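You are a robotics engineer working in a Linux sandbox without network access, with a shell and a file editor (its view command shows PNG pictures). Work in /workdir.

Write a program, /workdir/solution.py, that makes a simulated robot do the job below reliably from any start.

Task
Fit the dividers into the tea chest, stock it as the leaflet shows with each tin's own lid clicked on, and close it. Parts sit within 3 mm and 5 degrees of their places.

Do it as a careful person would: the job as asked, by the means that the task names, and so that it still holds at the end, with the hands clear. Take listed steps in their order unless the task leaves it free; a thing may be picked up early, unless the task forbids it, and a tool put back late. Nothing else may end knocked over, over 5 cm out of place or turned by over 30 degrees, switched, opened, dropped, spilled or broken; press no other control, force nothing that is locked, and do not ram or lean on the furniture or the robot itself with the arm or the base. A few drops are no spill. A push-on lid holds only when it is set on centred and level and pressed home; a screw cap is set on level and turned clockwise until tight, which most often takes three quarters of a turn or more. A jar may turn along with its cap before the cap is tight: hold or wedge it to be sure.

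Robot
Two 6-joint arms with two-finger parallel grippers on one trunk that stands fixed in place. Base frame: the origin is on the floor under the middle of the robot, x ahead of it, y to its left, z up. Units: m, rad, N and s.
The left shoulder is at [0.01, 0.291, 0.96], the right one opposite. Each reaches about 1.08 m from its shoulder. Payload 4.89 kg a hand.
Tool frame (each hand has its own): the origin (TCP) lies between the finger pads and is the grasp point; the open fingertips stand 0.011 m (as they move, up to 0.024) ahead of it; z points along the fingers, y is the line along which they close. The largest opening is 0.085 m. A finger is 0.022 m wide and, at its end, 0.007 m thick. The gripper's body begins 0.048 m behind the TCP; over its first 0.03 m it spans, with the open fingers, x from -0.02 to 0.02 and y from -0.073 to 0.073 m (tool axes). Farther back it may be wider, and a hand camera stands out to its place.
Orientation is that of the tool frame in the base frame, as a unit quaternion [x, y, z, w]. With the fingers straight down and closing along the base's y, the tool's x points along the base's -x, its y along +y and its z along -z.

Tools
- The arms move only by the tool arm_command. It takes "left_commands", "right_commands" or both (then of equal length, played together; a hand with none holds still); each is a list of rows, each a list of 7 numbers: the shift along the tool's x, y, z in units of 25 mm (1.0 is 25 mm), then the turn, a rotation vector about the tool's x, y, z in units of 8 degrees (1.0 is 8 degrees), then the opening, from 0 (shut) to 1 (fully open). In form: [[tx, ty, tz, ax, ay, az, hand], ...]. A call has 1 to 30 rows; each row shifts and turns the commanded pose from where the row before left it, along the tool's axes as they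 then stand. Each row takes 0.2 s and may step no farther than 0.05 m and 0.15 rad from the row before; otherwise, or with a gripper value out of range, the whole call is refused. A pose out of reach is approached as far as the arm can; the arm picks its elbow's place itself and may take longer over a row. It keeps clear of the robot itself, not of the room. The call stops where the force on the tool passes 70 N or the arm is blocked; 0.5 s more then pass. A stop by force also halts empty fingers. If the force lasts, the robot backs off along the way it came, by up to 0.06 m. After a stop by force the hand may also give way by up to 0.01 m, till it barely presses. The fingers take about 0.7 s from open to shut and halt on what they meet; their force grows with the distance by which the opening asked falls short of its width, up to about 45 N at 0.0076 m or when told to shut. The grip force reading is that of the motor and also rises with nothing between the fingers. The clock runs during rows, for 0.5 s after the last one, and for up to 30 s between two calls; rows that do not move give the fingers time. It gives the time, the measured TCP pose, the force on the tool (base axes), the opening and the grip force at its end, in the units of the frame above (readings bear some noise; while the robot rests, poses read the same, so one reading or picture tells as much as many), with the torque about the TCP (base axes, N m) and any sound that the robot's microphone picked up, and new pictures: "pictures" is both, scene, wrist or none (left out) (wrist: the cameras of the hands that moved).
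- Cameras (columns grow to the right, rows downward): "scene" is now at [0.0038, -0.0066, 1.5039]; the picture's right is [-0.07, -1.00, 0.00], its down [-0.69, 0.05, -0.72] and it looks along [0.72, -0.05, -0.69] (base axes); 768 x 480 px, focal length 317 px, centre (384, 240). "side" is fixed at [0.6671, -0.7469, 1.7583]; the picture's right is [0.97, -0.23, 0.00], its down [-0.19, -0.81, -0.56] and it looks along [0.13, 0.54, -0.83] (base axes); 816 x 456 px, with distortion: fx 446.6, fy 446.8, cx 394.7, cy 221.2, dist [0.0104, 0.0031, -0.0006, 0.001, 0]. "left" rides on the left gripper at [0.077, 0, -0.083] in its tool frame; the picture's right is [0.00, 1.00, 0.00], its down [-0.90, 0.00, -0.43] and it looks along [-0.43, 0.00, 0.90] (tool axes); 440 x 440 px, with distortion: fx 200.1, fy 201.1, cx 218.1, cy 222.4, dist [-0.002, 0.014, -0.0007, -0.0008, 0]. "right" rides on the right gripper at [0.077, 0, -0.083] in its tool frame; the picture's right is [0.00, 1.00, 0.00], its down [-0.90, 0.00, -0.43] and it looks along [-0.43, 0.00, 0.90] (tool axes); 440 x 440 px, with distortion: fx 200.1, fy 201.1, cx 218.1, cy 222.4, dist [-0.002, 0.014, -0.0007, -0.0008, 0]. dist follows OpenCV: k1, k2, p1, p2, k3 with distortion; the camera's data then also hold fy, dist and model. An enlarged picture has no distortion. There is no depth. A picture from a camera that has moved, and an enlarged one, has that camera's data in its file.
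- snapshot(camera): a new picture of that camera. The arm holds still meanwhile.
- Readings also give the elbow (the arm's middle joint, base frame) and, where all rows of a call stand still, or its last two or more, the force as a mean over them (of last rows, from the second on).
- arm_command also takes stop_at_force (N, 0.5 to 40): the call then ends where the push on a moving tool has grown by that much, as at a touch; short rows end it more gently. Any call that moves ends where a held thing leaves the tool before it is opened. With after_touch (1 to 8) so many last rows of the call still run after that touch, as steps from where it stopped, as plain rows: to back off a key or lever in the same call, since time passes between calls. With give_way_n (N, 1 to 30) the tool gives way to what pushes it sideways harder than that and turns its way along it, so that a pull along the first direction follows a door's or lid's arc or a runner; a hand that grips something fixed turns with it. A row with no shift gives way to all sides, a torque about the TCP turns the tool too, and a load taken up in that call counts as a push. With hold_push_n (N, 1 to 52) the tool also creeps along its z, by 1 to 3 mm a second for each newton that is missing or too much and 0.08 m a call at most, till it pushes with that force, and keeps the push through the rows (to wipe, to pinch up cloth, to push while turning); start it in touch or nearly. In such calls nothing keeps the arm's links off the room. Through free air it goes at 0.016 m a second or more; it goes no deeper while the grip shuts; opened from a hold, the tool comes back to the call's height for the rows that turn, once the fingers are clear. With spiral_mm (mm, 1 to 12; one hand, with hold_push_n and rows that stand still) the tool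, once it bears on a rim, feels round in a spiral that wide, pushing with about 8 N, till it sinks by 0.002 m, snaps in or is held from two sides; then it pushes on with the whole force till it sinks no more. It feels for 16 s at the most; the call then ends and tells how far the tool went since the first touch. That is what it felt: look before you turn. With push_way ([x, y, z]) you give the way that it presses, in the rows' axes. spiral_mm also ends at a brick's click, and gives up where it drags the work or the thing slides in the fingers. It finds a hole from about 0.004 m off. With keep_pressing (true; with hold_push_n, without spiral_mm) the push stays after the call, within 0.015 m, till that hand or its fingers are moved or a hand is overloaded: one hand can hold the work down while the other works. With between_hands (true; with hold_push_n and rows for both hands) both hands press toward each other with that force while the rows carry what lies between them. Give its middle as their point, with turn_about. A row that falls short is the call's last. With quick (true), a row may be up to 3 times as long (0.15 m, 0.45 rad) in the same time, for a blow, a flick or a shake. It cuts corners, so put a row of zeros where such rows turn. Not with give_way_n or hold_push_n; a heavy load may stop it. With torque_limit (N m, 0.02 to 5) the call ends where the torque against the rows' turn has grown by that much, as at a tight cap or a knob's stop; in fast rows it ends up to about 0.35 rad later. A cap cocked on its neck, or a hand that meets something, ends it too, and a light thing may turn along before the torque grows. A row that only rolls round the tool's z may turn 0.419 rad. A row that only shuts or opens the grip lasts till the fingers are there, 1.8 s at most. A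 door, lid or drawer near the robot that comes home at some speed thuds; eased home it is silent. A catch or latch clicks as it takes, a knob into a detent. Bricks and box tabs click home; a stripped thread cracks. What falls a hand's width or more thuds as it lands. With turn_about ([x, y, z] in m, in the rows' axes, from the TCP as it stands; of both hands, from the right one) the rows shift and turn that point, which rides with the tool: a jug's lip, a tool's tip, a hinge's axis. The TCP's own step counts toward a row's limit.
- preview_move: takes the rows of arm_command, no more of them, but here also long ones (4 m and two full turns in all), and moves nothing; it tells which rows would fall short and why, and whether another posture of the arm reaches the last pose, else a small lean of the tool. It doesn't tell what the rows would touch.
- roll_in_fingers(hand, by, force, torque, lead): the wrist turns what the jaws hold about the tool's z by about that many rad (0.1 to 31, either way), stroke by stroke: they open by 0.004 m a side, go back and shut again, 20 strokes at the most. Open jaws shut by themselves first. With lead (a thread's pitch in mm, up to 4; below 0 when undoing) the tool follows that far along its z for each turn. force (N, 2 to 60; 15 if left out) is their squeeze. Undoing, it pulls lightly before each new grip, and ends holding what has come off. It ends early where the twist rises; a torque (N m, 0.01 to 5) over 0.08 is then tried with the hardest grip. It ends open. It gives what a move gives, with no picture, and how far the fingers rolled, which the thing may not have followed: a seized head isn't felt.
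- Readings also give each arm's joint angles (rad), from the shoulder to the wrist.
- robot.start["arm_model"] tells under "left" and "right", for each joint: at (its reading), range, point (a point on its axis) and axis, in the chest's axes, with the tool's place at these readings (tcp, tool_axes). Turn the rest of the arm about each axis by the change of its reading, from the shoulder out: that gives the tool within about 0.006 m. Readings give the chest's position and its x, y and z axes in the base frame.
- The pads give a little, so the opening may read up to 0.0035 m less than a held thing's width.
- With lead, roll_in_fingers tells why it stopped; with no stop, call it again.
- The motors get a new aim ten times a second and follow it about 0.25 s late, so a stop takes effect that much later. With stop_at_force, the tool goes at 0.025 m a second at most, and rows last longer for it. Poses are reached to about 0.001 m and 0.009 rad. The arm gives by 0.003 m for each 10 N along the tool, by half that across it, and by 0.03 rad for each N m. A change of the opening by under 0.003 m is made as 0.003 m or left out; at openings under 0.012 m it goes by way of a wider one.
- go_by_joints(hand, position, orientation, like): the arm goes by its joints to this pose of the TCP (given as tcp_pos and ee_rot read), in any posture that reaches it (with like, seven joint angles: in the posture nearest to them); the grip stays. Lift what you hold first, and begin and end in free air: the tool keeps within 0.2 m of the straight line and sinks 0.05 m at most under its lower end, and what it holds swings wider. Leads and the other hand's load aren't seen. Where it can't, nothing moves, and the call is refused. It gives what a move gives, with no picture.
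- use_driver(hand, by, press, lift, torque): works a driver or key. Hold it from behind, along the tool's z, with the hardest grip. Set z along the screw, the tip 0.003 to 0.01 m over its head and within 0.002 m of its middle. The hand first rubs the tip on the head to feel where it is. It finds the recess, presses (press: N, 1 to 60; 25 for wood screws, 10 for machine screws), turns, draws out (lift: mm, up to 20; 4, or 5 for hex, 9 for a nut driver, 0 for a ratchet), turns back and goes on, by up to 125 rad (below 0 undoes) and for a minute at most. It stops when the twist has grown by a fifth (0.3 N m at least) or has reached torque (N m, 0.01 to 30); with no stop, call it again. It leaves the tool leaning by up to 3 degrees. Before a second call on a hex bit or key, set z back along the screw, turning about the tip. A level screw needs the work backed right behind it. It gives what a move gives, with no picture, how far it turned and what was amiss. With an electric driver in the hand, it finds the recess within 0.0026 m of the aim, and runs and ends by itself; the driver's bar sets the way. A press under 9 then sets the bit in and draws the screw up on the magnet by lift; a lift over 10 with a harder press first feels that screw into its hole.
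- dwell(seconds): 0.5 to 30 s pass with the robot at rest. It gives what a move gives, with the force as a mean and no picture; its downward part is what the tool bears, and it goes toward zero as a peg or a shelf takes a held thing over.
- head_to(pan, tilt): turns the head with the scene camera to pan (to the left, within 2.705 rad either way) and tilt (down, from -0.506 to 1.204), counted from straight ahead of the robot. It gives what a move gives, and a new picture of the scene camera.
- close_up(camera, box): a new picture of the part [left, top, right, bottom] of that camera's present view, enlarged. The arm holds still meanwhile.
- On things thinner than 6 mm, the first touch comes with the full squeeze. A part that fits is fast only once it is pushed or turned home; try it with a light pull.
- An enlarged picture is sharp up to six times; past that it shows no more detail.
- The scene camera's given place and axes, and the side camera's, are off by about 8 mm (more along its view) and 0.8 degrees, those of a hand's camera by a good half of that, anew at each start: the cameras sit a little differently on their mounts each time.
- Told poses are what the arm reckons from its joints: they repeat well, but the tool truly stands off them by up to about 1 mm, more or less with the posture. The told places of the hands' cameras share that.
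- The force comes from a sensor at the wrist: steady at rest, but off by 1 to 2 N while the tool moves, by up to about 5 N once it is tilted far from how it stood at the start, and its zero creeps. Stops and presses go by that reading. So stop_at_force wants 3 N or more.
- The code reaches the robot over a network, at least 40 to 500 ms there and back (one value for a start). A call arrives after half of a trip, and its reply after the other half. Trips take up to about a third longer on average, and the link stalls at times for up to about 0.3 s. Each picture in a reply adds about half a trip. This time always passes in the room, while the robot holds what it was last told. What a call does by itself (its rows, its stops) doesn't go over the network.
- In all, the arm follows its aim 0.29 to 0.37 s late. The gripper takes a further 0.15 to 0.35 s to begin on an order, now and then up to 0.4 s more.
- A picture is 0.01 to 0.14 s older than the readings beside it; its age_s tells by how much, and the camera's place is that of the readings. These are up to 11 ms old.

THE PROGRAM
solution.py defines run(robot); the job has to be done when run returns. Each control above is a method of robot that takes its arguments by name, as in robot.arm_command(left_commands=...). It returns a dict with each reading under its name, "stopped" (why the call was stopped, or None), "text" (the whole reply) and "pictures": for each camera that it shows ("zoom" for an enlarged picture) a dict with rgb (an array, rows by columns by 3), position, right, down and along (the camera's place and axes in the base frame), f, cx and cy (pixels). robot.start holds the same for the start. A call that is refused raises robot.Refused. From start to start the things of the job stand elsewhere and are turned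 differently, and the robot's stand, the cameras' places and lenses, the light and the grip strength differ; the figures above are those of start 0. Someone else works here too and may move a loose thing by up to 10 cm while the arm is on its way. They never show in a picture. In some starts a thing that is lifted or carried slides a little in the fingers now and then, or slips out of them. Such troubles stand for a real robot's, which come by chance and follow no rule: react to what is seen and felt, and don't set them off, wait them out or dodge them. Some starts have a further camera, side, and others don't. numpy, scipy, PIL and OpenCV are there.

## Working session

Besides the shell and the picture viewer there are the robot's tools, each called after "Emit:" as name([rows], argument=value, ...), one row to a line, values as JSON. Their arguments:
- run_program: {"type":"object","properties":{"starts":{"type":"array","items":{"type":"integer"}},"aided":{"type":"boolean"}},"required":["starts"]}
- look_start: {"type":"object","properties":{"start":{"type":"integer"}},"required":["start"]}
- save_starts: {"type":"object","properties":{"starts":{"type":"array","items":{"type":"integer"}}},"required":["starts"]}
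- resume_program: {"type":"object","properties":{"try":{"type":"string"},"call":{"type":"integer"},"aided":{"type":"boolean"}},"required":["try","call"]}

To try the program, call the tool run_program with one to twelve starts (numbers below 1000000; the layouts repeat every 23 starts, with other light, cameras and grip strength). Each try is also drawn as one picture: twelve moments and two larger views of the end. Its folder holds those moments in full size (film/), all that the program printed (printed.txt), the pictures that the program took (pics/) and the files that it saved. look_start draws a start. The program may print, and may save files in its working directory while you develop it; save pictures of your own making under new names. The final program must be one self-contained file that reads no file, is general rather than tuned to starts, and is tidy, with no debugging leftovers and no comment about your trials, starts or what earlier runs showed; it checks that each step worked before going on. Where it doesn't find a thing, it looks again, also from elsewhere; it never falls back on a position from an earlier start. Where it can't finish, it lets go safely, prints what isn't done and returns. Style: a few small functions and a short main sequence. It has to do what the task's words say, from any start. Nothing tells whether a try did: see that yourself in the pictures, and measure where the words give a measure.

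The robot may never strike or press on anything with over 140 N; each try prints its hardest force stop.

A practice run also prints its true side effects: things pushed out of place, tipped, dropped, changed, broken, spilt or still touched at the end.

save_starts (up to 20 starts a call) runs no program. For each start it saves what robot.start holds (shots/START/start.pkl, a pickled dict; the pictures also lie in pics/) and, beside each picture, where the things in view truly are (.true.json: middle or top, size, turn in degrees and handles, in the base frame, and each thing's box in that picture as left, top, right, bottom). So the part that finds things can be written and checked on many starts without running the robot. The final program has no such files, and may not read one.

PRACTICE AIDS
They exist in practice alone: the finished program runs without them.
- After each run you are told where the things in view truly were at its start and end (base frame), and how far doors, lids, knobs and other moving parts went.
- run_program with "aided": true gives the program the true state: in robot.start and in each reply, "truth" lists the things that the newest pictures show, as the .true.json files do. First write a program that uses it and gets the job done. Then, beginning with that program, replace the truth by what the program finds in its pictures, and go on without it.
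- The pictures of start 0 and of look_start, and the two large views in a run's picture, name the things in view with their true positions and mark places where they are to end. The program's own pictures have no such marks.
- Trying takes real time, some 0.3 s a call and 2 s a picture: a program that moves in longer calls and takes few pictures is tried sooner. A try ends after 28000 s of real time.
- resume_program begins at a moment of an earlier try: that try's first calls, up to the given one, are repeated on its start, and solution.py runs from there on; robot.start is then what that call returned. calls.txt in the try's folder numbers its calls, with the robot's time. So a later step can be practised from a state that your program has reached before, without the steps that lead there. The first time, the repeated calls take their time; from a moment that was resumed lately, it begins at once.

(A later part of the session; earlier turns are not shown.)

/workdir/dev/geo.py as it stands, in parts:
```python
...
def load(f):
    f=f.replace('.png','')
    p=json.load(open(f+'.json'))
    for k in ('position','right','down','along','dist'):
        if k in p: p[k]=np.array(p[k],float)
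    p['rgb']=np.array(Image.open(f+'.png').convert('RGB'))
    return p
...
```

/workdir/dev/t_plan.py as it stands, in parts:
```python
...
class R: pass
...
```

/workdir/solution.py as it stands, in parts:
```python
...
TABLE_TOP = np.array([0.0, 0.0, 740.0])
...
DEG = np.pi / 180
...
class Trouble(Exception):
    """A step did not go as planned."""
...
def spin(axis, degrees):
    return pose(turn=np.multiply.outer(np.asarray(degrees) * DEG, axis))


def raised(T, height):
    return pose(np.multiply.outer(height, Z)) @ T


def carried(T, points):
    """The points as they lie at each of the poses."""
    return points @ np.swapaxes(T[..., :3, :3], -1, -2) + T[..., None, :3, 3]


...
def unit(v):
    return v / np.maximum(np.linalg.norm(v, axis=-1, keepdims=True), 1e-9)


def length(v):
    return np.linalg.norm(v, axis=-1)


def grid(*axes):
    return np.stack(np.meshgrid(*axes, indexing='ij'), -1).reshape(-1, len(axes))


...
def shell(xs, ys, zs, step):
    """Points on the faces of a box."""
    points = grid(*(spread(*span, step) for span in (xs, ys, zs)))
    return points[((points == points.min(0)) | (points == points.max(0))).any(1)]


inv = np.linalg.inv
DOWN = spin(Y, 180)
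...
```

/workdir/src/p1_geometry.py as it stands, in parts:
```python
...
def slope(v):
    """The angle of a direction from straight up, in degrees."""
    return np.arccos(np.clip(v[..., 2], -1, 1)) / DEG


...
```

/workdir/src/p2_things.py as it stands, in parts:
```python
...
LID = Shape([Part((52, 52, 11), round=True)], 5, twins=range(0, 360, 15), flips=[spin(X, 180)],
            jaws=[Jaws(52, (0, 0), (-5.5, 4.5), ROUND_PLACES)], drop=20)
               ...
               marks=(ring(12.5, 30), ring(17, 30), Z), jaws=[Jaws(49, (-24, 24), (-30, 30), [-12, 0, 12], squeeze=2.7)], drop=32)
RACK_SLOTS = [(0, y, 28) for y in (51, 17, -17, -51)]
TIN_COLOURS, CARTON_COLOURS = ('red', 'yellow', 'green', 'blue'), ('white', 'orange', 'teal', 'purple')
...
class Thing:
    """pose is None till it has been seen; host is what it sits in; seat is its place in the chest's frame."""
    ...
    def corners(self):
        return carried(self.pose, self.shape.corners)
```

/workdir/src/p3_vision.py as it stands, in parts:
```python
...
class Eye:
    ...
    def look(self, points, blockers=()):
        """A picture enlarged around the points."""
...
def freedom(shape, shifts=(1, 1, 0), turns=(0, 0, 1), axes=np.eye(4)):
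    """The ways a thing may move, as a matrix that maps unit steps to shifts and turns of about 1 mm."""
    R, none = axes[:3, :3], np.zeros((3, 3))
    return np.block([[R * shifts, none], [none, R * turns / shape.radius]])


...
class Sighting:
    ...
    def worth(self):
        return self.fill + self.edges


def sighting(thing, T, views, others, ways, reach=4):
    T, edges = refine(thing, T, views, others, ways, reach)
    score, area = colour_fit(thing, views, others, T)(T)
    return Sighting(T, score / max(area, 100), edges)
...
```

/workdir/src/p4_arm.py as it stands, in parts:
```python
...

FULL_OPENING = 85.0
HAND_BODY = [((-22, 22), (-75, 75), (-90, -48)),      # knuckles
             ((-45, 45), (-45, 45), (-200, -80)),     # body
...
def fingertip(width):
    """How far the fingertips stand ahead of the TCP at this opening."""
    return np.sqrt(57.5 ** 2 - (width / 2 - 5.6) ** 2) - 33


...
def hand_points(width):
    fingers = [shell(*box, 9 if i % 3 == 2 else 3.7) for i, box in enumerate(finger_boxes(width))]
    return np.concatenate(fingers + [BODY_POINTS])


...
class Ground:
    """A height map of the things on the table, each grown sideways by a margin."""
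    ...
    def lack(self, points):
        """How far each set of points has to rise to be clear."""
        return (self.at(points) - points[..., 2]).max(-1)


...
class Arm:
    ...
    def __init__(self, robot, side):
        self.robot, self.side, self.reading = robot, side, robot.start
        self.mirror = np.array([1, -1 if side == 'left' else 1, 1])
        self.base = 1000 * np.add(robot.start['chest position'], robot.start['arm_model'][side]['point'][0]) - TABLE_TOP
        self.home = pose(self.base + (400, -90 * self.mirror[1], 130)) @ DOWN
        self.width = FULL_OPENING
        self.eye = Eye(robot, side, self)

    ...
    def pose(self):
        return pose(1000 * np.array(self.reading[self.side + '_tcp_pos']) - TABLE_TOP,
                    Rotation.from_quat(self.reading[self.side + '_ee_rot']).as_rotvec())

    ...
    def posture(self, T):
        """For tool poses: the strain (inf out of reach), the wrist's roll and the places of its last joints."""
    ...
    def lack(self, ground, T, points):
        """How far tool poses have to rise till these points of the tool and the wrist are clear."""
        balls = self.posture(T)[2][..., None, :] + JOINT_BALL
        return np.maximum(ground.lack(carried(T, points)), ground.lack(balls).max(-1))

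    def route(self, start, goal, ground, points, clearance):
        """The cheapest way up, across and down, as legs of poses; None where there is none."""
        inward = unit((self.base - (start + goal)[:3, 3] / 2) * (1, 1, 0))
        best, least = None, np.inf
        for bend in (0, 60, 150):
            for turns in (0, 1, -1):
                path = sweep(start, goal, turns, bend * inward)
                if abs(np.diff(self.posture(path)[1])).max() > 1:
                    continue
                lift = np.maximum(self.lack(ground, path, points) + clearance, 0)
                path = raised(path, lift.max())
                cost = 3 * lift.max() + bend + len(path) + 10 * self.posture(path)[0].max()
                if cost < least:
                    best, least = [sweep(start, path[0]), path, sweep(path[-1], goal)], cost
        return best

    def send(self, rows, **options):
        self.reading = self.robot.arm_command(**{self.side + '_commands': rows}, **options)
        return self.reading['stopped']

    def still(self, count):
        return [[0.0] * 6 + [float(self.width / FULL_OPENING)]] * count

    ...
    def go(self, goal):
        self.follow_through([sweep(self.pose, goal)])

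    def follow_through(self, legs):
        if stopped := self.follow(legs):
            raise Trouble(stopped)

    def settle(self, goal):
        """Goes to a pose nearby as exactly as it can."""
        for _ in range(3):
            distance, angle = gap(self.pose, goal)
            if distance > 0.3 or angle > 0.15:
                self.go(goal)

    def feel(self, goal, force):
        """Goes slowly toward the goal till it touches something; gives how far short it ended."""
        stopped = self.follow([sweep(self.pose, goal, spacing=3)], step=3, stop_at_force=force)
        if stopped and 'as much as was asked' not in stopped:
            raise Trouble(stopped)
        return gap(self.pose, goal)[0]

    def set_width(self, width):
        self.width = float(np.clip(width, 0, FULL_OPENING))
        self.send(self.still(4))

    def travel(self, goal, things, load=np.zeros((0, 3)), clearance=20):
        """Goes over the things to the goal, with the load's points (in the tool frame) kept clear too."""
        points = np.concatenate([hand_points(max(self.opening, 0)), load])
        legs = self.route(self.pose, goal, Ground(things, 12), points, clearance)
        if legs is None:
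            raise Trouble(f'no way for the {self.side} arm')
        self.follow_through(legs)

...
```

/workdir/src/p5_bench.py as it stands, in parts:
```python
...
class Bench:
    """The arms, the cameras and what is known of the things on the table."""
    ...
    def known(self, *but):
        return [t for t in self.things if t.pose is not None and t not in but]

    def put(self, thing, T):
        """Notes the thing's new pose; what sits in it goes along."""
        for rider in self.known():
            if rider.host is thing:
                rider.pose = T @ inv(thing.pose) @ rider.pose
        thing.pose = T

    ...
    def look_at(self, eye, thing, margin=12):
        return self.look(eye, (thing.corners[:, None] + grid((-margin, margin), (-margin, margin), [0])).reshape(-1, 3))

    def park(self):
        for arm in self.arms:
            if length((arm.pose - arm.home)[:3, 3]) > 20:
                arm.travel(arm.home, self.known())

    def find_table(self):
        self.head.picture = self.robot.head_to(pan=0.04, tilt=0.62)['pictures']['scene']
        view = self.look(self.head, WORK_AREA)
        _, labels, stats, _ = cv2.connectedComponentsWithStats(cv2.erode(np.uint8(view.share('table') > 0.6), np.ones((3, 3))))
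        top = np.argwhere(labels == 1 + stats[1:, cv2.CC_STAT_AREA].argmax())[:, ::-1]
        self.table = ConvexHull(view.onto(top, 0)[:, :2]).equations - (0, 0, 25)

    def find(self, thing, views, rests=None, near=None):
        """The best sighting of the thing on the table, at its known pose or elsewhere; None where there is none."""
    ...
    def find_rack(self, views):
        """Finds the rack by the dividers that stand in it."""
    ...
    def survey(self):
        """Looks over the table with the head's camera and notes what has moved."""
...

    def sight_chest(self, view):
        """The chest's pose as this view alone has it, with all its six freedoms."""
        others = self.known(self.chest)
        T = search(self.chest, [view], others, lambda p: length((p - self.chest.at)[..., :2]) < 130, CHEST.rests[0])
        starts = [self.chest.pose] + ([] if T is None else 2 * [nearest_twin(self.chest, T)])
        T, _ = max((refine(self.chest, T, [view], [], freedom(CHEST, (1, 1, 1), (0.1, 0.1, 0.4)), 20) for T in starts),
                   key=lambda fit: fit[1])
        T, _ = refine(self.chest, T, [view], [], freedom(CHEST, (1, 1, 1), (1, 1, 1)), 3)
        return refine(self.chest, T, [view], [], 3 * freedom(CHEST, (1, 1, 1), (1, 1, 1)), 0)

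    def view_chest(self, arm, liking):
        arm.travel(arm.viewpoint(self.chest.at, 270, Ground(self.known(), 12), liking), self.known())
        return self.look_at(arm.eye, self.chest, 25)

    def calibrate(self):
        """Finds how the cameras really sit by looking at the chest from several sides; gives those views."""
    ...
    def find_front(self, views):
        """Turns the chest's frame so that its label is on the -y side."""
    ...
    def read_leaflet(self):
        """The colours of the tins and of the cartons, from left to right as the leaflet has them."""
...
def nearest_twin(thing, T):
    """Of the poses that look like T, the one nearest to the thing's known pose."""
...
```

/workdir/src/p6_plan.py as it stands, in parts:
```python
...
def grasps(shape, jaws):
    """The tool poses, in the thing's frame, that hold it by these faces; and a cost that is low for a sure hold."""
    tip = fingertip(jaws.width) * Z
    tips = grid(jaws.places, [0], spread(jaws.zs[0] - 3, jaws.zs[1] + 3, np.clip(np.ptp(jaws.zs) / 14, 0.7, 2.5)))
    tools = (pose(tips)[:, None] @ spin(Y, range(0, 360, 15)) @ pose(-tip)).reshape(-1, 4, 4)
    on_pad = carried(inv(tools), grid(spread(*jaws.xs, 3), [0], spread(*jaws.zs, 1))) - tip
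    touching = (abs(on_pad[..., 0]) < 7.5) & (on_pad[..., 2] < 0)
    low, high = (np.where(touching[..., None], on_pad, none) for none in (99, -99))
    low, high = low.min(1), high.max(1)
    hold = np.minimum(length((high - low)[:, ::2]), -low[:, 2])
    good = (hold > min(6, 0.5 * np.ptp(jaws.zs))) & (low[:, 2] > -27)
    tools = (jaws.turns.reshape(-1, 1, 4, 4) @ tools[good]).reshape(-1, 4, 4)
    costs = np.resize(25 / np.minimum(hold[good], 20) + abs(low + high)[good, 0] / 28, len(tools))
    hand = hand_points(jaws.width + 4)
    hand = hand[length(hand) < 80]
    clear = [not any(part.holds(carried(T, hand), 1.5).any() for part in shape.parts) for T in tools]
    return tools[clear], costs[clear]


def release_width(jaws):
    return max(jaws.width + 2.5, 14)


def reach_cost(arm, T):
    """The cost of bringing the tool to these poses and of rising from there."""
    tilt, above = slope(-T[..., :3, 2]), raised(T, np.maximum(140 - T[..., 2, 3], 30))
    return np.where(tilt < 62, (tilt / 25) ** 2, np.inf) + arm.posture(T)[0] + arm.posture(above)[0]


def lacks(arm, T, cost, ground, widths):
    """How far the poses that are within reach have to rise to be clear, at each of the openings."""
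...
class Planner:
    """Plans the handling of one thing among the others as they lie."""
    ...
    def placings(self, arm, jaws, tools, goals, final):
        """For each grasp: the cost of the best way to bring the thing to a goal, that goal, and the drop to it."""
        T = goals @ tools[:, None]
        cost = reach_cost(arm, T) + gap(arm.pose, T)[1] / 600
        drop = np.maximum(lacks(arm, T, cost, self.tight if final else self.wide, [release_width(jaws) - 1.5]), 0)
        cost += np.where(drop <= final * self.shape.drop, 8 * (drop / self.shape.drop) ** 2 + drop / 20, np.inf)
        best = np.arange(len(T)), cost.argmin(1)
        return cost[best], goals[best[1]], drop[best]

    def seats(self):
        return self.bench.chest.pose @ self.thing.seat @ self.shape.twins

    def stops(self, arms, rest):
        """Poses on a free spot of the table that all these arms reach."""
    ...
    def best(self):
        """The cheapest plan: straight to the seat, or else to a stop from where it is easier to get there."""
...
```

```bash
cd /workdir; python3 - <<'E'
p='/workdir/src/p6_plan.py'; s=open(p).read()
s=s.replace("range(0, 360, 15)) @ pose(-tip)","range(0, 360, 10)) @ pose(-tip)").replace("< 7.5) &","< 8.5) &")
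open(p,'w').write(s)
p='/workdir/src/p2_things.py'; s=open(p).read()
s=s.replace("drop=21","drop=18")
open(p,'w').write(s)
p='/workdir/src/p4_arm.py'; s=open(p).read()
s=s.replace("        self.width = FULL_OPENING\n","        self.width, self.load, self.grip, self.snaps = FULL_OPENING, None, None, 0\n")
s=s.replace('''        return self.reading['stopped']
''','''        self.snaps += any('heard' in line and 'snap' in line for line in self.reading['text'].splitlines())
        if self.load:
            self.load.pose = self.pose @ self.grip
            if 'left the tool' in (self.reading['stopped'] or ''):
                slipped, self.load = self.load, None
                raise Trouble(f'the {slipped.name} slipped out')
        return self.reading['stopped']
''')
a=s.index("    def travel(")
s=s[:a]+'''    def outline(self):
        """Points on the hand and on what it holds, in the tool frame."""
        points = hand_points(max(self.opening, self.width, 0))
        if self.load:
            edges = np.concatenate([part.edges for part in self.load.shape.parts] + [self.load.shape.skin])
            points = np.concatenate([points, carried(self.grip, edges)])
        return points

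    def ground(self, things):
        return Ground([thing for thing in things if thing is not self.load], 10)

    def above(self, T, things):
        """The pose raised till it is clear of the things."""
        return raised(T, max(0, self.lack(self.ground(things), T, self.outline()) + CLEARANCE))

    def travel(self, goal, things):
        """Goes over the things to the goal."""
        legs = self.route(self.pose, goal, self.ground(things), self.outline())
        if legs is None:
            raise Trouble(f'no way for the {self.side} arm')
        self.follow_through(legs)

    def aims(self, target):
        """Tool poses at the target in many orientations, and a cost that is low for upright ones."""
        outward = np.arctan2(*(target - self.base)[1::-1]) / DEG
        swing, lean, yaw = grid(np.arange(-90, 91, 30), np.arange(0, 61, 6), np.arange(0, 360, 15)).T
        return pose(target) @ spin(Z, outward + swing) @ spin(Y, -lean) @ spin(Z, yaw) @ DOWN, lean / 20 + abs(swing) / 200

    def viewpoint(self, target, distance, things, liking=lambda T: 0):
        """A tool pose from which the hand's camera sees the target clear of the fingers."""
        T, cost = self.aims(target)
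        T = T @ pose(-self.eye.mount[:3, 3] - distance * unit(Z - 0.14 * X))
        cost += self.posture(T)[0] + liking(T)
        cost[lacks(self, T, cost, self.ground(things), [FULL_OPENING]) > -20] = np.inf
        if not np.isfinite(cost.min()):
            raise Trouble(f'no viewpoint for the {self.side} arm')
        return T[np.argmin(cost)]


'''
s=s.replace("def route(self, start, goal, ground, points, clearance):","def route(self, start, goal, ground, points):").replace("+ clearance, 0)","+ CLEARANCE, 0)")
s=s.replace("FULL_OPENING = 85.0\n","FULL_OPENING, CLEARANCE = 85.0, 14\n")
open(p,'w').write(s)
p='/workdir/src/p5_bench.py'; s=open(p).read()
s=s.replace("270, Ground(self.known(), 12), liking)","270, self.known(), liking)")
s=s.replace('''    def park(self):
        for arm in self.arms:
            if length((arm.pose - arm.home)[:3, 3]) > 20:''','''    def park(self, but=None):
        for arm in self.arms:
            if arm is not but and gap(arm.pose, arm.home)[0] > 20:''')
s=s.replace('''    def sight_chest(self''','''    def check(self, eye, thing):
        """Looks at a thing that should be about where it was, and notes its exact pose; gives the view."""
        if thing.host is self.rack:
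            view = self.look(eye, np.concatenate([t.corners for t in self.known() if t.host is self.rack]) + 15 * Z)
            self.find_rack([view])
        else:
            view = self.look_at(eye, thing, 20)
        seen = sighting(thing, thing.pose, [view], self.known(thing), freedom(thing.shape), 6)
        if not seen.sure and thing.host is None:
            view = self.look_at(eye, thing, 130)
            seen = self.find(thing, [view, self.look_at(self.head, thing, 130)], near=thing.at)
        elif not seen.sure:
            seen = None
        if seen is None:
            raise Trouble(f'the {thing.name} is not where it was')
        self.put(thing, nearest_twin(thing, seen.pose))
        return view

    def seek(self, thing):
        """Looks for a thing from close by, first where it was last and then all over the table."""
        places = [] if thing.pose is None else [thing.at * (1, 1, 0)]
        thing.pose, thing.host = None, None
        for place in places + list(grid((750, 950), (-400, -130, 130, 400), [0])):
            arm = min(self.arms, key=lambda arm: length(place - arm.base))
            self.park(but=arm)
            views = []
            for roll in (-1.2, 1.2):
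                arm.travel(arm.viewpoint(place, 300, self.known(), lambda T: abs(arm.posture(T)[1] - roll)), self.known())
                views.append(self.look(arm.eye, place + grid((-170, 170), (-170, 170), [0])))
            if seen := self.find(thing, views, thing.shape.rests):
                thing.pose = seen.pose
                return
        raise Trouble(f'the {thing.name} is nowhere to be seen')

    def sight_chest(self''')
open(p,'w').write(s)
p='/workdir/src/p3_vision.py'; s=open(p).read()
s=s.replace('''        return self.fill + self.edges
''','''        return self.fill + self.edges

    @property
    def sure(self):
        return self.fill > 0.2 and self.edges > 0.35
''')
open(p,'w').write(s)
E
cat > src/p7_job.py <<'E'
# ---------------------------------------------------------------- handling

def is_near(A, B):
    distance, angle = gap(A, B)
    return distance < 12 and angle < 10


def take(bench, thing):
    """Goes over the thing, looks at it from there and grips it; gives the plan for it."""
    looked = None
    for _ in range(6):
        plan = Planner(bench, thing).best()
        arm = plan.arm
        bench.park(but=arm)
        if abs(arm.width - plan.opening) > 1:
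            arm.set_width(plan.opening)
        above = arm.above(plan.tool, bench.known())
        if looked is arm and is_near(arm.pose, above):
            break
        arm.travel(above, bench.known())
        bench.check(arm.eye, thing)
        looked = arm
    else:
        raise Trouble(f'the {thing.name} does not stay put')
    arm.settle(above)
    if arm.feel(plan.tool, 7) > 2.5:
        raise Trouble(f'the fingers met something on their way to the {thing.name}')
    arm.set_width(plan.jaws.width - plan.jaws.squeeze)
    if not -3.8 < arm.opening - plan.jaws.width < 2:
        raise Trouble(f'the fingers did not close on the {thing.name}')
    grip = inv(arm.pose) @ thing.pose
    arm.load, arm.grip, thing.host = thing, square_in_jaws(grip, inv(thing.pose) @ plan.tool), None
    return plan


def square_in_jaws(grip, grasp):
    """The thing's pose in the tool frame once the jaws have centred it."""
    squared = inv(grasp)
    squared[[0, 2], 3] = grip[[0, 2], 3]
    return squared


def check_grip(bench, arm, view):
    """Notes how the held thing sits in the fingers, in which it may have slid."""
    thing = arm.load
    ways = freedom(thing.shape, (1, 0, 1), (0, 1, 0), arm.pose)
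    seen = sighting(thing, thing.pose, [view], bench.known(thing), ways, 6)
    if seen.sure:
        thing.pose, arm.grip = seen.pose, inv(arm.pose) @ seen.pose


def set_down(bench, thing, plan):
    """Carries the held thing over its goal, looks at both from there, lowers it and lets go."""
    arm, looked = plan.arm, False
    for _ in range(6):
        planner = Planner(bench, thing)
        tool, drop = planner.lowest(plan)
        above = arm.above(tool, bench.known())
        if looked and is_near(arm.pose, above):
            break
        arm.travel(above, bench.known())
        if plan.final:
            bench.check(arm.eye, bench.chest)
            check_grip(bench, arm, bench.look_at(arm.eye, thing))
        looked = True
    else:
        raise Trouble('the chest does not stay put')
    arm.settle(above)
    beyond = 0 if drop > 0.5 else 3
    short = arm.feel(raised(tool, -beyond), 6) - beyond
    if short + drop > max(thing.shape.drop, 9):
        raise Trouble(f'the {thing.name} met something on its way down')
    arm.load, thing.pose = None, raised(thing.pose, -short - drop)
    arm.set_width(release_width(plan.jaws))
    arm.go(arm.above(arm.pose, bench.known()))


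def press(bench, arm, point, force):
    """Presses down on the point with shut fingers; gives the height at which they came to rest."""
    T, cost = arm.aims(point)
    tips = shell((-11, 11), (-7, 7), (fingertip(0),) * 2, 2)
    tips = carried(T, tips) - point
    weights = np.exp(tips[..., 2:].min(1, keepdims=True) - tips[..., 2:])
    lowest = (tips * weights).sum(1) / weights.sum(1)
    lowest[:, 2] = tips[..., 2].min(1)
    T = pose(-lowest) @ T
    cost += reach_cost(arm, T) + gap(arm.pose, T)[1] / 200
    cost[lacks(arm, raised(T, 2), cost, Ground(bench.known(), 1.5), [0]) > 0] = np.inf
    if not np.isfinite(cost.min()):
        raise Trouble('no way to press')
    tool = T[cost.argmin()]
    arm.set_width(0)
    above = arm.above(tool, bench.known())
    arm.travel(above, bench.known())
    arm.settle(above)
    arm.feel(raised(tool, -3), 4)
    for push in (force / 2, force):
        arm.send(arm.still(8), hold_push_n=push, push_way=(-tool[2, :3]).tolist())
    height = point[2] + (arm.pose - tool)[2, 3]
    arm.go(above)
    return height


def offset(bench, arm, thing):
    """Looks at a thing that should be in its seat; gives how far it is from there, in mm and degrees."""
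    bench.check(arm.eye, bench.chest)
    seat = bench.chest.pose @ thing.seat
    thing.pose = nearest_twin(thing, seat)
    seen = sighting(thing, thing.pose, [bench.look_at(arm.eye, thing)], bench.known(thing), freedom(thing.shape), 4)
    if not seen.sure:
        raise Trouble(f'the {thing.name} is not in its place')
    thing.pose, thing.host = seen.pose, bench.chest
    return gap(thing.pose, nearest_twin(thing, seat))


def recover(bench, thing):
    """Frees the hands and finds the thing again."""
    for arm in bench.arms:
        if arm.load:
            arm.feel(raised(arm.pose, -arm.load.corners[:, 2].min()), 5)
            arm.load = None
        if arm.pose[2, 3] < 200:
            arm.set_width(max(arm.opening + 4, 14))
            arm.go(raised(arm.pose, 60))
    bench.seek(thing)
    bench.survey()


def fit(bench, thing):
    """Brings a thing to its seat, as often as it takes."""
    for _ in range(8):
        try:
            if thing.pose is None:
                bench.seek(thing)
            plan = take(bench, thing)
            set_down(bench, thing, plan)
            if plan.final:
                offset(bench, plan.arm, thing)
                if thing.shape is LID:
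                    press(bench, plan.arm, thing.at + 5.5 * Z, 32)
                return
        except Trouble as trouble:
            print(trouble)
            recover(bench, thing)
    raise Trouble(f'the {thing.name} could not be fitted')


# ---------------------------------------------------------------- the job

def lay_out(bench):
    """Gives each thing its seat as the leaflet shows it; gives the things in the order of their fitting."""
    tins, cartons = bench.read_leaflet()
    seats = [(bench.dividers[0], pose(-7 * Z))]
    seats += [(divider, pose((x, 0, -7), 90 * DEG * Z)) for divider, x in zip(bench.dividers[1:], (-58, 0, 58))]
    seats += [(bench.tins[tins[i]], pose((0.992 * CELLS[i], 28.3, -1))) for i in (0, 3, 1, 2)]
    seats += [(bench.lids[tins[i]], pose((0.992 * CELLS[i], 28.3, 25.5))) for i in (0, 3, 1, 2)]
    seats += [(bench.cartons[cartons[i]], pose((CELLS[i], -29, 1))) for i in (1, 2, 0, 3)]
    seats += [(bench.cover, pose(50 * Z))]
    for thing, seat in seats:
        thing.seat = seat
    return [thing for thing, _ in seats]


def prepare(robot):
    bench = Bench(robot)
    bench.park()
    bench.find_table()
    bench.survey()
    bench.find_front(bench.calibrate())
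    bench.survey()
    return bench


def run(robot):
    bench = prepare(robot)
    for thing in lay_out(bench):
        fit(bench, thing)
    bench.park()
E
python3 - <<'E'
p='/workdir/src/p6_plan.py'; s=open(p).read()
s=s.replace('''    def seats(self):''','''    def lowest(self, plan):
        """For the thing as it is held: the tool's pose in which to let it go, and how far it then drops.

        Where its seat cannot be reached so, the plan is changed to a stop on the table.
        """
        arm, grasp = plan.arm, inv(plan.arm.grip)
        for goals in [self.seats() if plan.final else plan.goals] + [self.stops({arm}, rest)[1] for rest in self.shape.rests]:
            cost, goal, drop = self.placings(arm, plan.jaws, grasp[None], goals, plan.final)
            if np.isfinite(cost[0]):
                plan.goals = goals
                return raised(goal[0] @ grasp, drop[0]), drop[0]
            plan.final = False
        raise Trouble(f'no way to set the {self.thing.name} down')

    def seats(self):''')
s=s.replace("drop <= final * self.shape.drop","drop <= (self.shape.drop if final else 1)")
open(p,'w').write(s)
p='/workdir/src/p2_things.py'; s=open(p).read()
s=s.replace("RACK_SLOTS = [(0, y, 28) for y in (51, 17, -17, -51)]","RACK_SLOTS, CELLS = [(0, y, 28) for y in (51, 17, -17, -51)], (-87, -29, 29, 87)")
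open(p,'w').write(s)
E
cat > dev/hook.py <<'E'


# ================================================================ dev hook
import time as _time, pickle as _pickle, traceback as _tb, os as _os
np.set_printoptions(precision=1, suppress=True, linewidth=200)
_log = open('log.txt', 'w'); _S = dict(calls=0, pics=0, t=0, truth={}, bench=None, depth=0)
def log(*a): print('%4d %6.1f' % (_S['calls'], _S['t']), '  ' * _S['depth'], *a, file=_log, flush=True)
def _p(T):
    if T is None: return 'None'
    return '[%.1f %.1f %.1f yaw %.1f tilt %.1f]' % (*T[:3, 3], np.arctan2(T[1, 0], T[0, 0]) / DEG, slope(T[:3, 2]))
def _true(thing):
    c = [t for t in _S['truth'].get('all', []) if thing.name.rstrip(' 123') == t['name']]
    if not c or thing.pose is None: return ''
    t = min(c, key=lambda t: length(1000 * np.array(t['centre']) - TABLE_TOP - thing.at))
    return 'TRUE %s yaw %s tilt %s' % (1000 * np.array(t['centre']) - TABLE_TOP, t.get('yaw'), t.get('tilt'))
class _Robot:
    def __init__(s, r): s._r = r; s.start = r.start; s.Refused = r.Refused
    def __getattr__(s, name):
        f = getattr(s._r, name)
        def g(**k):
            r = f(**k); _S['calls'] += 1; _S['t'] = r.get('t', _S['t']); _S['pics'] += len(r.get('pictures') or {})
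            if r.get('truth'): _S['truth']['all'] = r['truth']
            if r.get('stopped'): log('STOP', r['stopped'][:95], r.get('left_wrist_force'), r.get('right_wrist_force'))
            for line in r['text'].splitlines():
                if line.startswith('heard'): log(line)
            return r
        return g
def _wrap(owner, name, before=None, after=None):
    f = owner[name] if isinstance(owner, dict) else getattr(owner, name)
    def g(*a, **k):
        if before: log(name, before(*a, **k))
        _S['depth'] += bool(before)
        try: r = f(*a, **k)
        except Trouble as e: log(name, 'TROUBLE', e); raise
        finally: _S['depth'] -= bool(before)
        if after: log(name, '->', after(r, *a, **k))
        return r
    owner.__setitem__(name, g) if isinstance(owner, dict) else setattr(owner, name, g)
def _save(bench, thing):
    state = dict(things=[{k: (bench.things.index(v) if isinstance(v, Thing) else v) for k, v in vars(t).items() if k != 'shape'} for t in bench.things], table=bench.table,
                 eyes=[(e.error, e.table, e.mount) for e in [bench.head] + [a.eye for a in bench.arms]], widths=[a.width for a in bench.arms],
                 head={k: v for k, v in bench.head.picture.items() if k != 'rgb'}, order=_S.get('order'), thing=bench.things.index(thing),
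                 tcp=[a.pose for a in bench.arms])
    _pickle.dump(state, open('state_%04d.pkl' % _S['calls'], 'wb'))
    return thing.name + ' cpu %.0f pics %d' % (_time.process_time(), _S['pics'])
_G = globals()
def _order(r, b): _S['order'] = [b.things.index(t) for t in r]; return ' '.join(t.name.split()[0] for t in r)
_wrap(_G, 'lay_out', None, _order)
_wrap(_G, 'fit', _save)
_wrap(_G, 'recover', lambda b, t: _save(b, t))
_wrap(_G, 'solve_mounts', None, lambda r, T, s: '%s worst %.1f n %d' % (_p(r[0]), r[1], len(s)))
_wrap(_G, 'mark_votes', None, lambda r, *a: r.round(2).tolist())
_wrap(_G, 'take', lambda b, t: t.name + _p(t.pose), lambda r, b, t: 'opening %.1f force %.1f grip %s' % (r.arm.opening, r.arm.reading[r.arm.side + '_grip_force'], _p(r.arm.grip)))
_wrap(_G, 'set_down', lambda b, t, p: t.name, lambda r, b, t, p: _p(t.pose))
_wrap(_G, 'press', None, lambda r, b, a, p, f: 'height %.1f for %.1f snaps %d' % (r, p[2], a.snaps))
_wrap(_G, 'offset', None, lambda r, b, a, t: '%.1f mm %.1f deg; in chest %s %s' % (*r, _p(inv(b.chest.pose) @ t.pose), _true(t)))
_wrap(Planner, 'best', None, lambda r, s: '%s cost %.1f tilt %.0f open %.0f final %s' % (r.arm.side, r.cost, slope(-r.tool[:3, 2]), r.opening, r.final))
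_wrap(Planner, 'lowest', None, lambda r, s, p: 'tool %s drop %.1f final %s' % (_p(r[0] @ DOWN), r[1], p.final))
_wrap(Arm, 'feel', None, lambda r, a, g, f: 'short %.1f err %s' % (r, (a.pose - g)[:3, 3]))
_wrap(Bench, 'survey', lambda b: '', lambda r, b: [t.name for t in b.things if t.pose is None])
_wrap(Bench, 'seek', lambda b, t: t.name + _p(t.pose), lambda r, b, t: _p(t.pose) + _true(t))
_sighting = sighting
def sighting(thing, T, views, *a, **k):
    r = _sighting(thing, T, views, *a, **k)
    if any(v.eye.arm for v in views): log('  see', thing.name, _p(r.pose), 'moved %.1f %.1f' % gap(T, r.pose), 'fill %.2f edges %.2f' % (r.fill, r.edges), _true(Thing(thing.name, None, pose=r.pose)))
    return r
_check_grip = check_grip
def check_grip(b, arm, *a):
    old = arm.grip; r = _check_grip(b, arm, *a); R = arm.grip[:3, :3] @ old[:3, :3].T
    log('grip change', (arm.grip - old)[:3, 3], 'turn %.1f' % (np.arctan2(R[0, 2], R[0, 0]) / DEG)); return r
_run = run
def run(robot):
    robot = _Robot(robot)
    try:
        if RESUME:
            st = _pickle.load(open(RESUME, 'rb')); _S['calls'] = int(RESUME[-8:-4]); _S['order'] = st['order']
            first = _pickle.load(open('/workdir/shots/0/start.pkl', 'rb'))
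            now = robot.dwell(seconds=0.5); _S['calls'] += 0
            pics = {n: robot.snapshot(camera=n)['pictures'][n] for n in ('scene', 'left', 'right')}
            robot.start = {**first, **now, 'pictures': pics}
            bench = Bench(robot); bench.table = st['table']
            for t, d in zip(bench.things, st['things']):
                vars(t).update(d); t.host = None if d['host'] is None else bench.things[d['host']]
            for e, v in zip([bench.head] + [a.eye for a in bench.arms], st['eyes']): e.error, e.table, e.mount = v
            for a, w in zip(bench.arms, st['widths']): a.width = w
            resumed(bench, [bench.things[i] for i in st['order']], bench.things[st['thing']])
        else:
            _run(robot)
    except Exception:
        log(_tb.format_exc()); print(_tb.format_exc()[-400:])
    log('END cpu %.0f pics %d' % (_time.process_time(), _S['pics']))
def resumed(bench, order, thing):
    if RECOVER: recover(bench, thing)
    for t in order[order.index(thing):][:LIMIT]: fit(bench, t)
    bench.park()
E
cat > build.sh <<'E'
#!/bin/bash
# build.sh [final | STATEFILE [recover(0/1) [limit]]]
cd /workdir
cat src/p*.py > solution.py
if [ "$1" != final ]; then
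  cat dev/hook.py >> solution.py
  echo "RESUME, RECOVER, LIMIT = '${1:+/workdir/$1}', ${2:-0}, ${3:-99}" >> solution.py
fi
python3 -m py_compile solution.py && wc -l solution.py
E
chmod +x build.sh; ./build.sh; python3 dev/t_plan.py 0 | cut -c1-110
```

```text
1435 solution.py
[368, 780] 0.4 [438, 880] 0.3 [1867] 0.1 [1452] 0.1 [1238] 0.3 [888] 0.2 314
start 0
  long divider           left  cost 1.6 open 16 tilt  0/ 0 tip r29 z-2.5 drop 0.0  0.0s
  short divider 1        left  cost 1.7 open 16 tilt  0/ 0 tip r29 z-2.5 drop 0.0  0.1s
  short divider 2        left  cost 1.7 open 16 tilt  0/ 0 tip r29 z-2.5 drop 0.0  0.1s
  short divider 3        left  cost 1.7 open 16 tilt  0/ 0 tip r29 z-2.5 drop 0.0  0.0s
  red tea tin            left  cost 5.6 open 16 tilt 20/20 tip r4 z16.1 drop 4.7  1.0s
  blue tea tin           right cost 6.9 open 16 tilt 10/10 tip r7 z18.6 drop 0.4  0.8s
  yellow tea tin         right cost 2.3 open 16 tilt  0/ 0 tip r0 z13.6 drop 3.4  1.6s
  green tea tin          right cost 3.1 open 16 tilt 10/10 tip r0 z16.1 drop 2.8  1.3s
  red tin lid            right cost 14.8 open 16 tilt 40/40 tip r7 z3.3 drop 11.6  0.4s
  green tin lid          right cost 7.1 open 16 tilt 10/10 tip r7 z-1.5 drop 10.0  1.0s
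  orange tea bag carton  right cost 1.9 open 16 tilt  0/ 0 tip r12 z13.4 drop 1.6  0.1s
  teal tea bag carton    right cost 2.9 open 16 tilt  0/ 0 tip r12 z18.3 drop 5.7  0.2s
  white tea bag carton   right cost 5.6 open 16 tilt  0/ 0 tip r12 z20.8 drop 16.2  0.2s
  purple tea bag carton  right cost 7.4 open 16 tilt 20/20 tip r12 z23.2 drop 17.6  0.1s
  tea chest lid          left  cost 5.6 open 16 tilt 30/30 tip r0 z4.6 drop 0.0  0.1s
```

```bash
cd /workdir; ls src; ./build.sh
```

```text
p1_geometry.py
p2_things.py
p3_vision.py
p4_arm.py
p5_bench.py
p6_plan.py
p7_job.py
1435 solution.py
```

Emit:
run_program(starts=[24,26], aided=true)

```text
start 24: the program ran to its end; ended at 460 s after 170 calls; force stops 0; side effects: none; picture: runs/014_start24/film.png
truly, at the start (base frame, m): tea chest middle [0.873, 0.135, 0.777], turned 78.0 degrees; long divider middle [0.75, 0.461, 0.768], turned -99.0 degrees; short divider middle [0.65, 0.478, 0.768], turned -99.0 degrees; short divider middle [0.683, 0.472, 0.768], turned -99.0 degrees; short divider middle [0.717, 0.467, 0.768], turned -99.0 degrees; red tea tin middle [0.714, 0.256, 0.768], turned -137.0 degrees; green tea tin middle [1.022, -0.104, 0.768], turned 112.0 degrees; blue tea tin middle [0.618, -0.144, 0.768], turned -84.0 degrees; yellow tea tin middle [0.744, -0.162, 0.768], turned 151.0 degrees; teal tea bag carton middle [0.707, -0.068, 0.77], turned -54.0 degrees; white tea bag carton middle [0.634, 0.122, 0.77], turned -61.0 degrees; purple tea bag carton middle [0.727, 0.02, 0.77], turned 109.0 degrees; orange tea bag carton middle [1.036, -0.227, 0.77], turned -73.0 degrees; tea chest lid middle [0.895, 0.439, 0.757], turned -88.0 degrees; red tin lid middle [0.778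, -0.261, 0.745], turned 141.0 degrees; green tin lid middle [0.733, 0.177, 0.745], turned 93.0 degrees
truly, at the end (base frame, m): tea chest middle [0.892, 0.13, 0.777], turned 71.0 degrees; long divider middle [0.892, 0.129, 0.809], turned -110.0 degrees; short divider middle [0.65, 0.478, 0.768], turned -99.0 degrees; short divider middle [0.683, 0.472, 0.768], turned -99.0 degrees; short divider middle [0.717, 0.467, 0.768], turned -99.0 degrees; red tea tin middle [0.714, 0.256, 0.768], turned -137.0 degrees; green tea tin middle [1.022, -0.104, 0.768], turned 112.0 degrees; blue tea tin middle [0.618, -0.144, 0.768], turned -84.0 degrees; yellow tea tin middle [0.744, -0.162, 0.768], turned 151.0 degrees; teal tea bag carton middle [0.707, -0.068, 0.77], turned -54.0 degrees; white tea bag carton middle [0.634, 0.122, 0.77], turned -61.0 degrees; purple tea bag carton middle [0.727, 0.02, 0.77], turned 109.0 degrees; orange tea bag carton middle [1.036, -0.227, 0.77], turned -73.0 degrees; tea chest lid middle [0.895, 0.439, 0.757], turned -88.0 degrees; red tin lid middle [0.778, -0.261, 0.745], turned 141.0 degrees; green tin lid middle [0.733, 0.177, 0.745], turned 93.0 degrees
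the long divider slipped out
the long divider met something on its way down
the long divider is not where it was
the long divider is not where it was
no way to take the long divider
the long divider is not where it was
no way to take the long divider
the long divider is not where it was
:
  File "solution.py", line 1427, in run
    _run(robot)
    ~~~~^^^^^^^
  File "solution.py", line 1338, in run
    fit(bench, thing)
    ~~~^^^^^^^^^^^^^^
  File "solution.py", line 1372, in g
    try: r = f(*a, **k)
             ~^^^^^^^^^
  File "solution.py", line 1306, in fit
    raise Trouble(f'the {thing.name} could not be fitted')
<run_path>.Trouble: the long divider could not be fitted

start 26: the program ran to its end; ended at 312 s after 110 calls; force stops 0; side effects: none; picture: runs/014_start26/film.png
truly, at the start (base frame, m): tea chest middle [0.741, 0.222, 0.777], turned 82.0 degrees; long divider middle [0.775, 0.537, 0.768], turned -90.0 degrees; short divider middle [0.673, 0.538, 0.768], turned -90.0 degrees; short divider middle [0.707, 0.537, 0.768], turned -90.0 degrees; short divider middle [0.741, 0.537, 0.768], turned -90.0 degrees; red tea tin middle [0.678, -0.019, 0.768], turned 33.0 degrees; green tea tin middle [0.9, -0.154, 0.768], turned -1.0 degrees; blue tea tin middle [0.659, -0.3, 0.768], turned 145.0 degrees; yellow tea tin middle [0.797, -0.213, 0.768], turned 102.0 degrees; teal tea bag carton middle [0.85, 0.027, 0.77], turned 169.0 degrees; white tea bag carton middle [0.609, -0.119, 0.77], turned 100.0 degrees; purple tea bag carton middle [0.819, -0.339, 0.77], turned 55.0 degrees; orange tea bag carton middle [0.767, -0.087, 0.77], turned 82.0 degrees; tea chest lid middle [0.983, 0.546, 0.757], turned 17.0 degrees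; red tin lid middle [0.992, -0.265, 0.745], turned 76.0 degrees; green tin lid middle [0.891, 0.241, 0.745], turned 17.0 degrees
truly, at the end (base frame, m): tea chest middle [0.742, 0.223, 0.777], turned 83.0 degrees; long divider middle [0.742, 0.222, 0.77], turned -98.0 degrees; short divider middle [0.673, 0.538, 0.768], turned -91.0 degrees; short divider middle [0.707, 0.537, 0.768], turned -91.0 degrees; short divider middle [0.735, 0.165, 0.77], turned 172.0 degrees; red tea tin middle [0.678, -0.019, 0.768], turned 33.0 degrees; green tea tin middle [0.9, -0.154, 0.768], turned -1.0 degrees; blue tea tin middle [0.659, -0.3, 0.768], turned 145.0 degrees; yellow tea tin middle [0.797, -0.213, 0.768], turned 102.0 degrees; teal tea bag carton middle [0.85, 0.027, 0.77], turned 169.0 degrees; white tea bag carton middle [0.609, -0.119, 0.77], turned 100.0 degrees; purple tea bag carton middle [0.819, -0.339, 0.77], turned 55.0 degrees; orange tea bag carton middle [0.767, -0.087, 0.77], turned 82.0 degrees; tea chest lid middle [0.983, 0.546, 0.757], turned 17.0 degrees; red tin lid middle [0.992, -0.265, 0.745], turned 76.0 degrees; green tin lid middle [0.891, 0.241, 0.745], turned 17.0 degrees
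the short divider 1 met something on its way down
ine 1372, in g
    try: r = f(*a, **k)
             ~^^^^^^^^^
  File "solution.py", line 1286, in recover
    bench.seek(thing)
    ~~~~~~~~~~^^^^^^^
  File "solution.py", line 1372, in g
    try: r = f(*a, **k)
             ~^^^^^^^^^
  File "solution.py", line 953, in seek
    raise Trouble(f'the {thing.name} is nowhere to be seen')
<run_path>.Trouble: the short divider 1 is nowhere to be seen
```

```bash
cd /workdir; cut -c1-190 runs/014_start24/log.txt | head -70
```

```text
   4    6.8  survey 
   5    6.8  survey -> []
  24   58.9  solve_mounts -> [873.5 135.6 37.0 yaw 77.8 tilt 0.0] worst 0.8 n 9
  24   58.9  mark_votes -> [0.0, -0.2]
  26   69.1  mark_votes -> [0.0, -0.26]
  28   75.6  mark_votes -> [0.0, -0.26]
  30   82.0  mark_votes -> [0.0, -0.43]
  30   82.0  survey 
  32   86.0  survey -> []
  33   86.0  lay_out -> long short short short blue green red yellow blue green red yellow orange teal white purple tea
  33   86.0  fit long divider cpu 20 pics 17
  33   86.0    take long divider[748.8 461.8 28.0 yaw -99.1 tilt 0.0]
  33   86.0      best -> left cost 1.7 tilt 0 open 20 final True
  36   99.2        see rack [699.8 469.4 0.0 yaw -99.3 tilt 0.0] moved 1.5 0.1 fill 0.45 edges 0.79 
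  36   99.2        see rack [699.8 469.4 0.0 yaw -99.2 tilt 0.0] moved 1.6 0.0 fill 0.46 edges 0.79 
  36   99.2        see rack [699.8 469.4 0.0 yaw -99.2 tilt 0.0] moved 1.6 0.0 fill 0.46 edges 0.79 
  36   99.2        see long divider [750.3 461.1 28.0 yaw -99.3 tilt 0.0] moved 0.3 0.1 fill 0.97 edges 0.74 TRUE [750. 461.  28.] yaw -99.0 tilt 0
  36   99.2      best -> left cost 1.3 tilt 0 open 20 final True
  40  108.2      feel -> short 0.6 err [ 0.4 -0.2  0.4]
  41  110.1    take -> opening 4.0 force 24.2 grip [-29.1 -0.0 22.2 yaw -0.0 tilt 180.0]
  41  110.1    set_down long divider
  41  110.1      lowest -> tool [867.3 107.1 52.2 yaw 77.8 tilt 0.0] drop 0.0 final True
  42  113.0      STOP stopped in row 11 (left hand): the held thing left the tool; the commanded pose is now the meas [0.3, 0.3, 0.1] [0.3, 0.2, 0.3]
  42  113.0      set_down TROUBLE the long divider slipped out
  42  113.0    recover long divider cpu 21 pics 18
  44  116.6      seek long divider[864.0 162.0 137.6 yaw -101.8 tilt 0.2]
  48  127.8          see long divider [827.9 275.3 22.0 yaw -102.3 tilt 0.0] moved 1.8 0.1 fill 0.86 edges 0.60 TRUE [826. 257.  31.] yaw -103.0 tilt 5
  48  127.8          see long divider [828.8 279.2 22.0 yaw -102.3 tilt 0.0] moved 4.1 0.1 fill 0.86 edges 0.60 TRUE [826. 257.  31.] yaw -103.0 tilt 5
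  48  127.8          see long divider [691.1 -257.6 2.0 yaw -140.8 tilt 90.0] moved 0.0 0.0 fill 0.00 edges 0.00 TRUE [826. 257.  31.] yaw -103.0 tilt 5
  48  127.8          see long divider [691.1 -257.6 2.0 yaw -140.8 tilt 90.0] moved 0.0 0.0 fill 0.00 edges 0.00 TRUE [826. 257.  31.] yaw -103.0 tilt 5
  48  127.8      seek -> [828.8 279.2 22.0 yaw -102.3 tilt 0.0]TRUE [826. 257.  31.] yaw -103.0 tilt 5
  48  127.8      survey 
  50  132.8      survey -> []
  50  132.8    take long divider[834.9 255.4 22.0 yaw -107.7 tilt 0.0]
  50  132.8      best -> left cost 4.4 tilt 20 open 14 final True
  52  142.8        see long divider [825.1 255.6 22.0 yaw -103.2 tilt 0.0] moved 9.9 4.5 fill 0.78 edges 0.53 TRUE [826. 257.  31.] yaw -103.0 tilt 5
  52  142.8      best -> left cost 7.7 tilt 30 open 8 final True
  55  146.4        see long divider [826.2 256.0 22.0 yaw -103.3 tilt 0.0] moved 1.2 0.1 fill 0.94 edges 0.70 TRUE [826. 257.  31.] yaw -103.0 tilt 5
  55  146.4      best -> left cost 5.6 tilt 30 open 14 final True
  60  158.1      feel -> short 0.8 err [-0.   0.8  0.1]
  61  160.1    take -> opening 4.0 force 23.6 grip [24.4 -0.0 41.5 yaw -0.0 tilt 150.0]
  61  160.1    set_down long divider
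  61  160.1      lowest -> tool [882.4 176.5 53.7 yaw 77.8 tilt 30.0] drop 0.0 final True
  63  163.7        see tea chest [873.5 135.5 37.0 yaw 77.7 tilt 0.0] moved 0.1 0.1 fill 0.94 edges 0.64 TRUE [873. 135.  37.] yaw 78.0 tilt 0
  64  163.7        see long divider [871.1 128.5 108.8 yaw -102.4 tilt 2.9] moved 6.5 2.3 fill 0.85 edges 0.23 TRUE [873. 135. 119.] yaw -102.0 tilt 5
  64  163.7      grip change [0. 0. 0.] turn 0.0
  64  163.7      lowest -> tool [882.4 176.4 53.7 yaw 77.7 tilt 30.0] drop 0.0 final True
  68  172.1      STOP stopped in row 17 (left hand): the force on the tool changed by as much as was asked; the comma [0.7, -2.7, 0.9] [-0.1, 0.4, 0.4]
  68  172.1      feel -> short 42.3 err [-0.5 -1.1 42.3]
  68  172.1      set_down TROUBLE the long divider met something on its way down
  68  172.1    recover long divider cpu 29 pics 25
  69  173.3      STOP stopped in row 3 (left hand): the force on the tool changed by as much as was asked; the comman [1.3, -2.9, 0.3] [-0.3, 0.4, 0.2]
  69  173.3      feel -> short 46.8 err [ 0.   0.1 46.8]
  71  176.6      seek long divider[873.1 134.5 69.0 yaw -102.2 tilt 0.2]
  75  189.4          see long divider [922.9 269.6 22.0 yaw 75.7 tilt 0.0] moved 5.8 0.6 fill 0.16 edges 0.16 TRUE [873. 135.  78.] yaw -102.0 tilt 8
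  75  189.4          see long divider [901.2 250.1 22.0 yaw 77.6 tilt 0.0] moved 25.4 2.6 fill 0.28 edges 0.34 TRUE [873. 135.  78.] yaw -102.0 tilt 8
  75  189.4          see long divider [903.6 264.4 2.0 yaw -104.1 tilt 90.0] moved 7.7 2.0 fill -0.89 edges 0.02 TRUE [873. 135.  78.] yaw -102.0 tilt 8
  75  189.4          see long divider [888.9 251.6 2.0 yaw -95.1 tilt 90.0] moved 24.6 7.0 fill -1.01 edges 0.00 TRUE [873. 135.  78.] yaw -102.0 tilt 8
  75  189.4      seek -> [901.2 250.1 22.0 yaw 77.6 tilt 0.0]TRUE [873. 135.  78.] yaw -102.0 tilt 8
  75  189.4      survey 
  77  194.7      survey -> []
  77  194.7    take long divider[901.2 250.1 22.0 yaw 77.6 tilt 0.0]
  77  194.7      best -> left cost 1.7 tilt 0 open 20 final True
  80  207.6        see long divider [915.2 252.3 22.0 yaw 82.1 tilt 0.0] moved 14.2 4.5 fill -0.08 edges 0.15 TRUE [891. 130.  69.] yaw -109.0 tilt 5
  82  207.6        see long divider [902.1 254.5 22.0 yaw 72.7 tilt 0.0] moved 4.5 4.9 fill -0.33 edges 0.17 TRUE [891. 130.  69.] yaw -109.0 tilt 5
  82  207.6        see long divider [944.6 131.5 22.0 yaw 71.3 tilt 0.0] moved 5.9 1.6 fill 0.97 edges 0.00 TRUE [891. 130.  69.] yaw -109.0 tilt 5
  82  207.6        see long divider [937.3 112.9 22.0 yaw 69.2 tilt 0.0] moved 26.0 0.5 fill 0.92 edges 0.15 TRUE [891. 130.  69.] yaw -109.0 tilt 5
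  82  207.6      take TROUBLE the long divider is not where it was
  82  207.6    recover long divider cpu 37 pics 31
  84  211.8      seek long divider[901.2 250.1 22.0 yaw 77.6 tilt 0.0]
```

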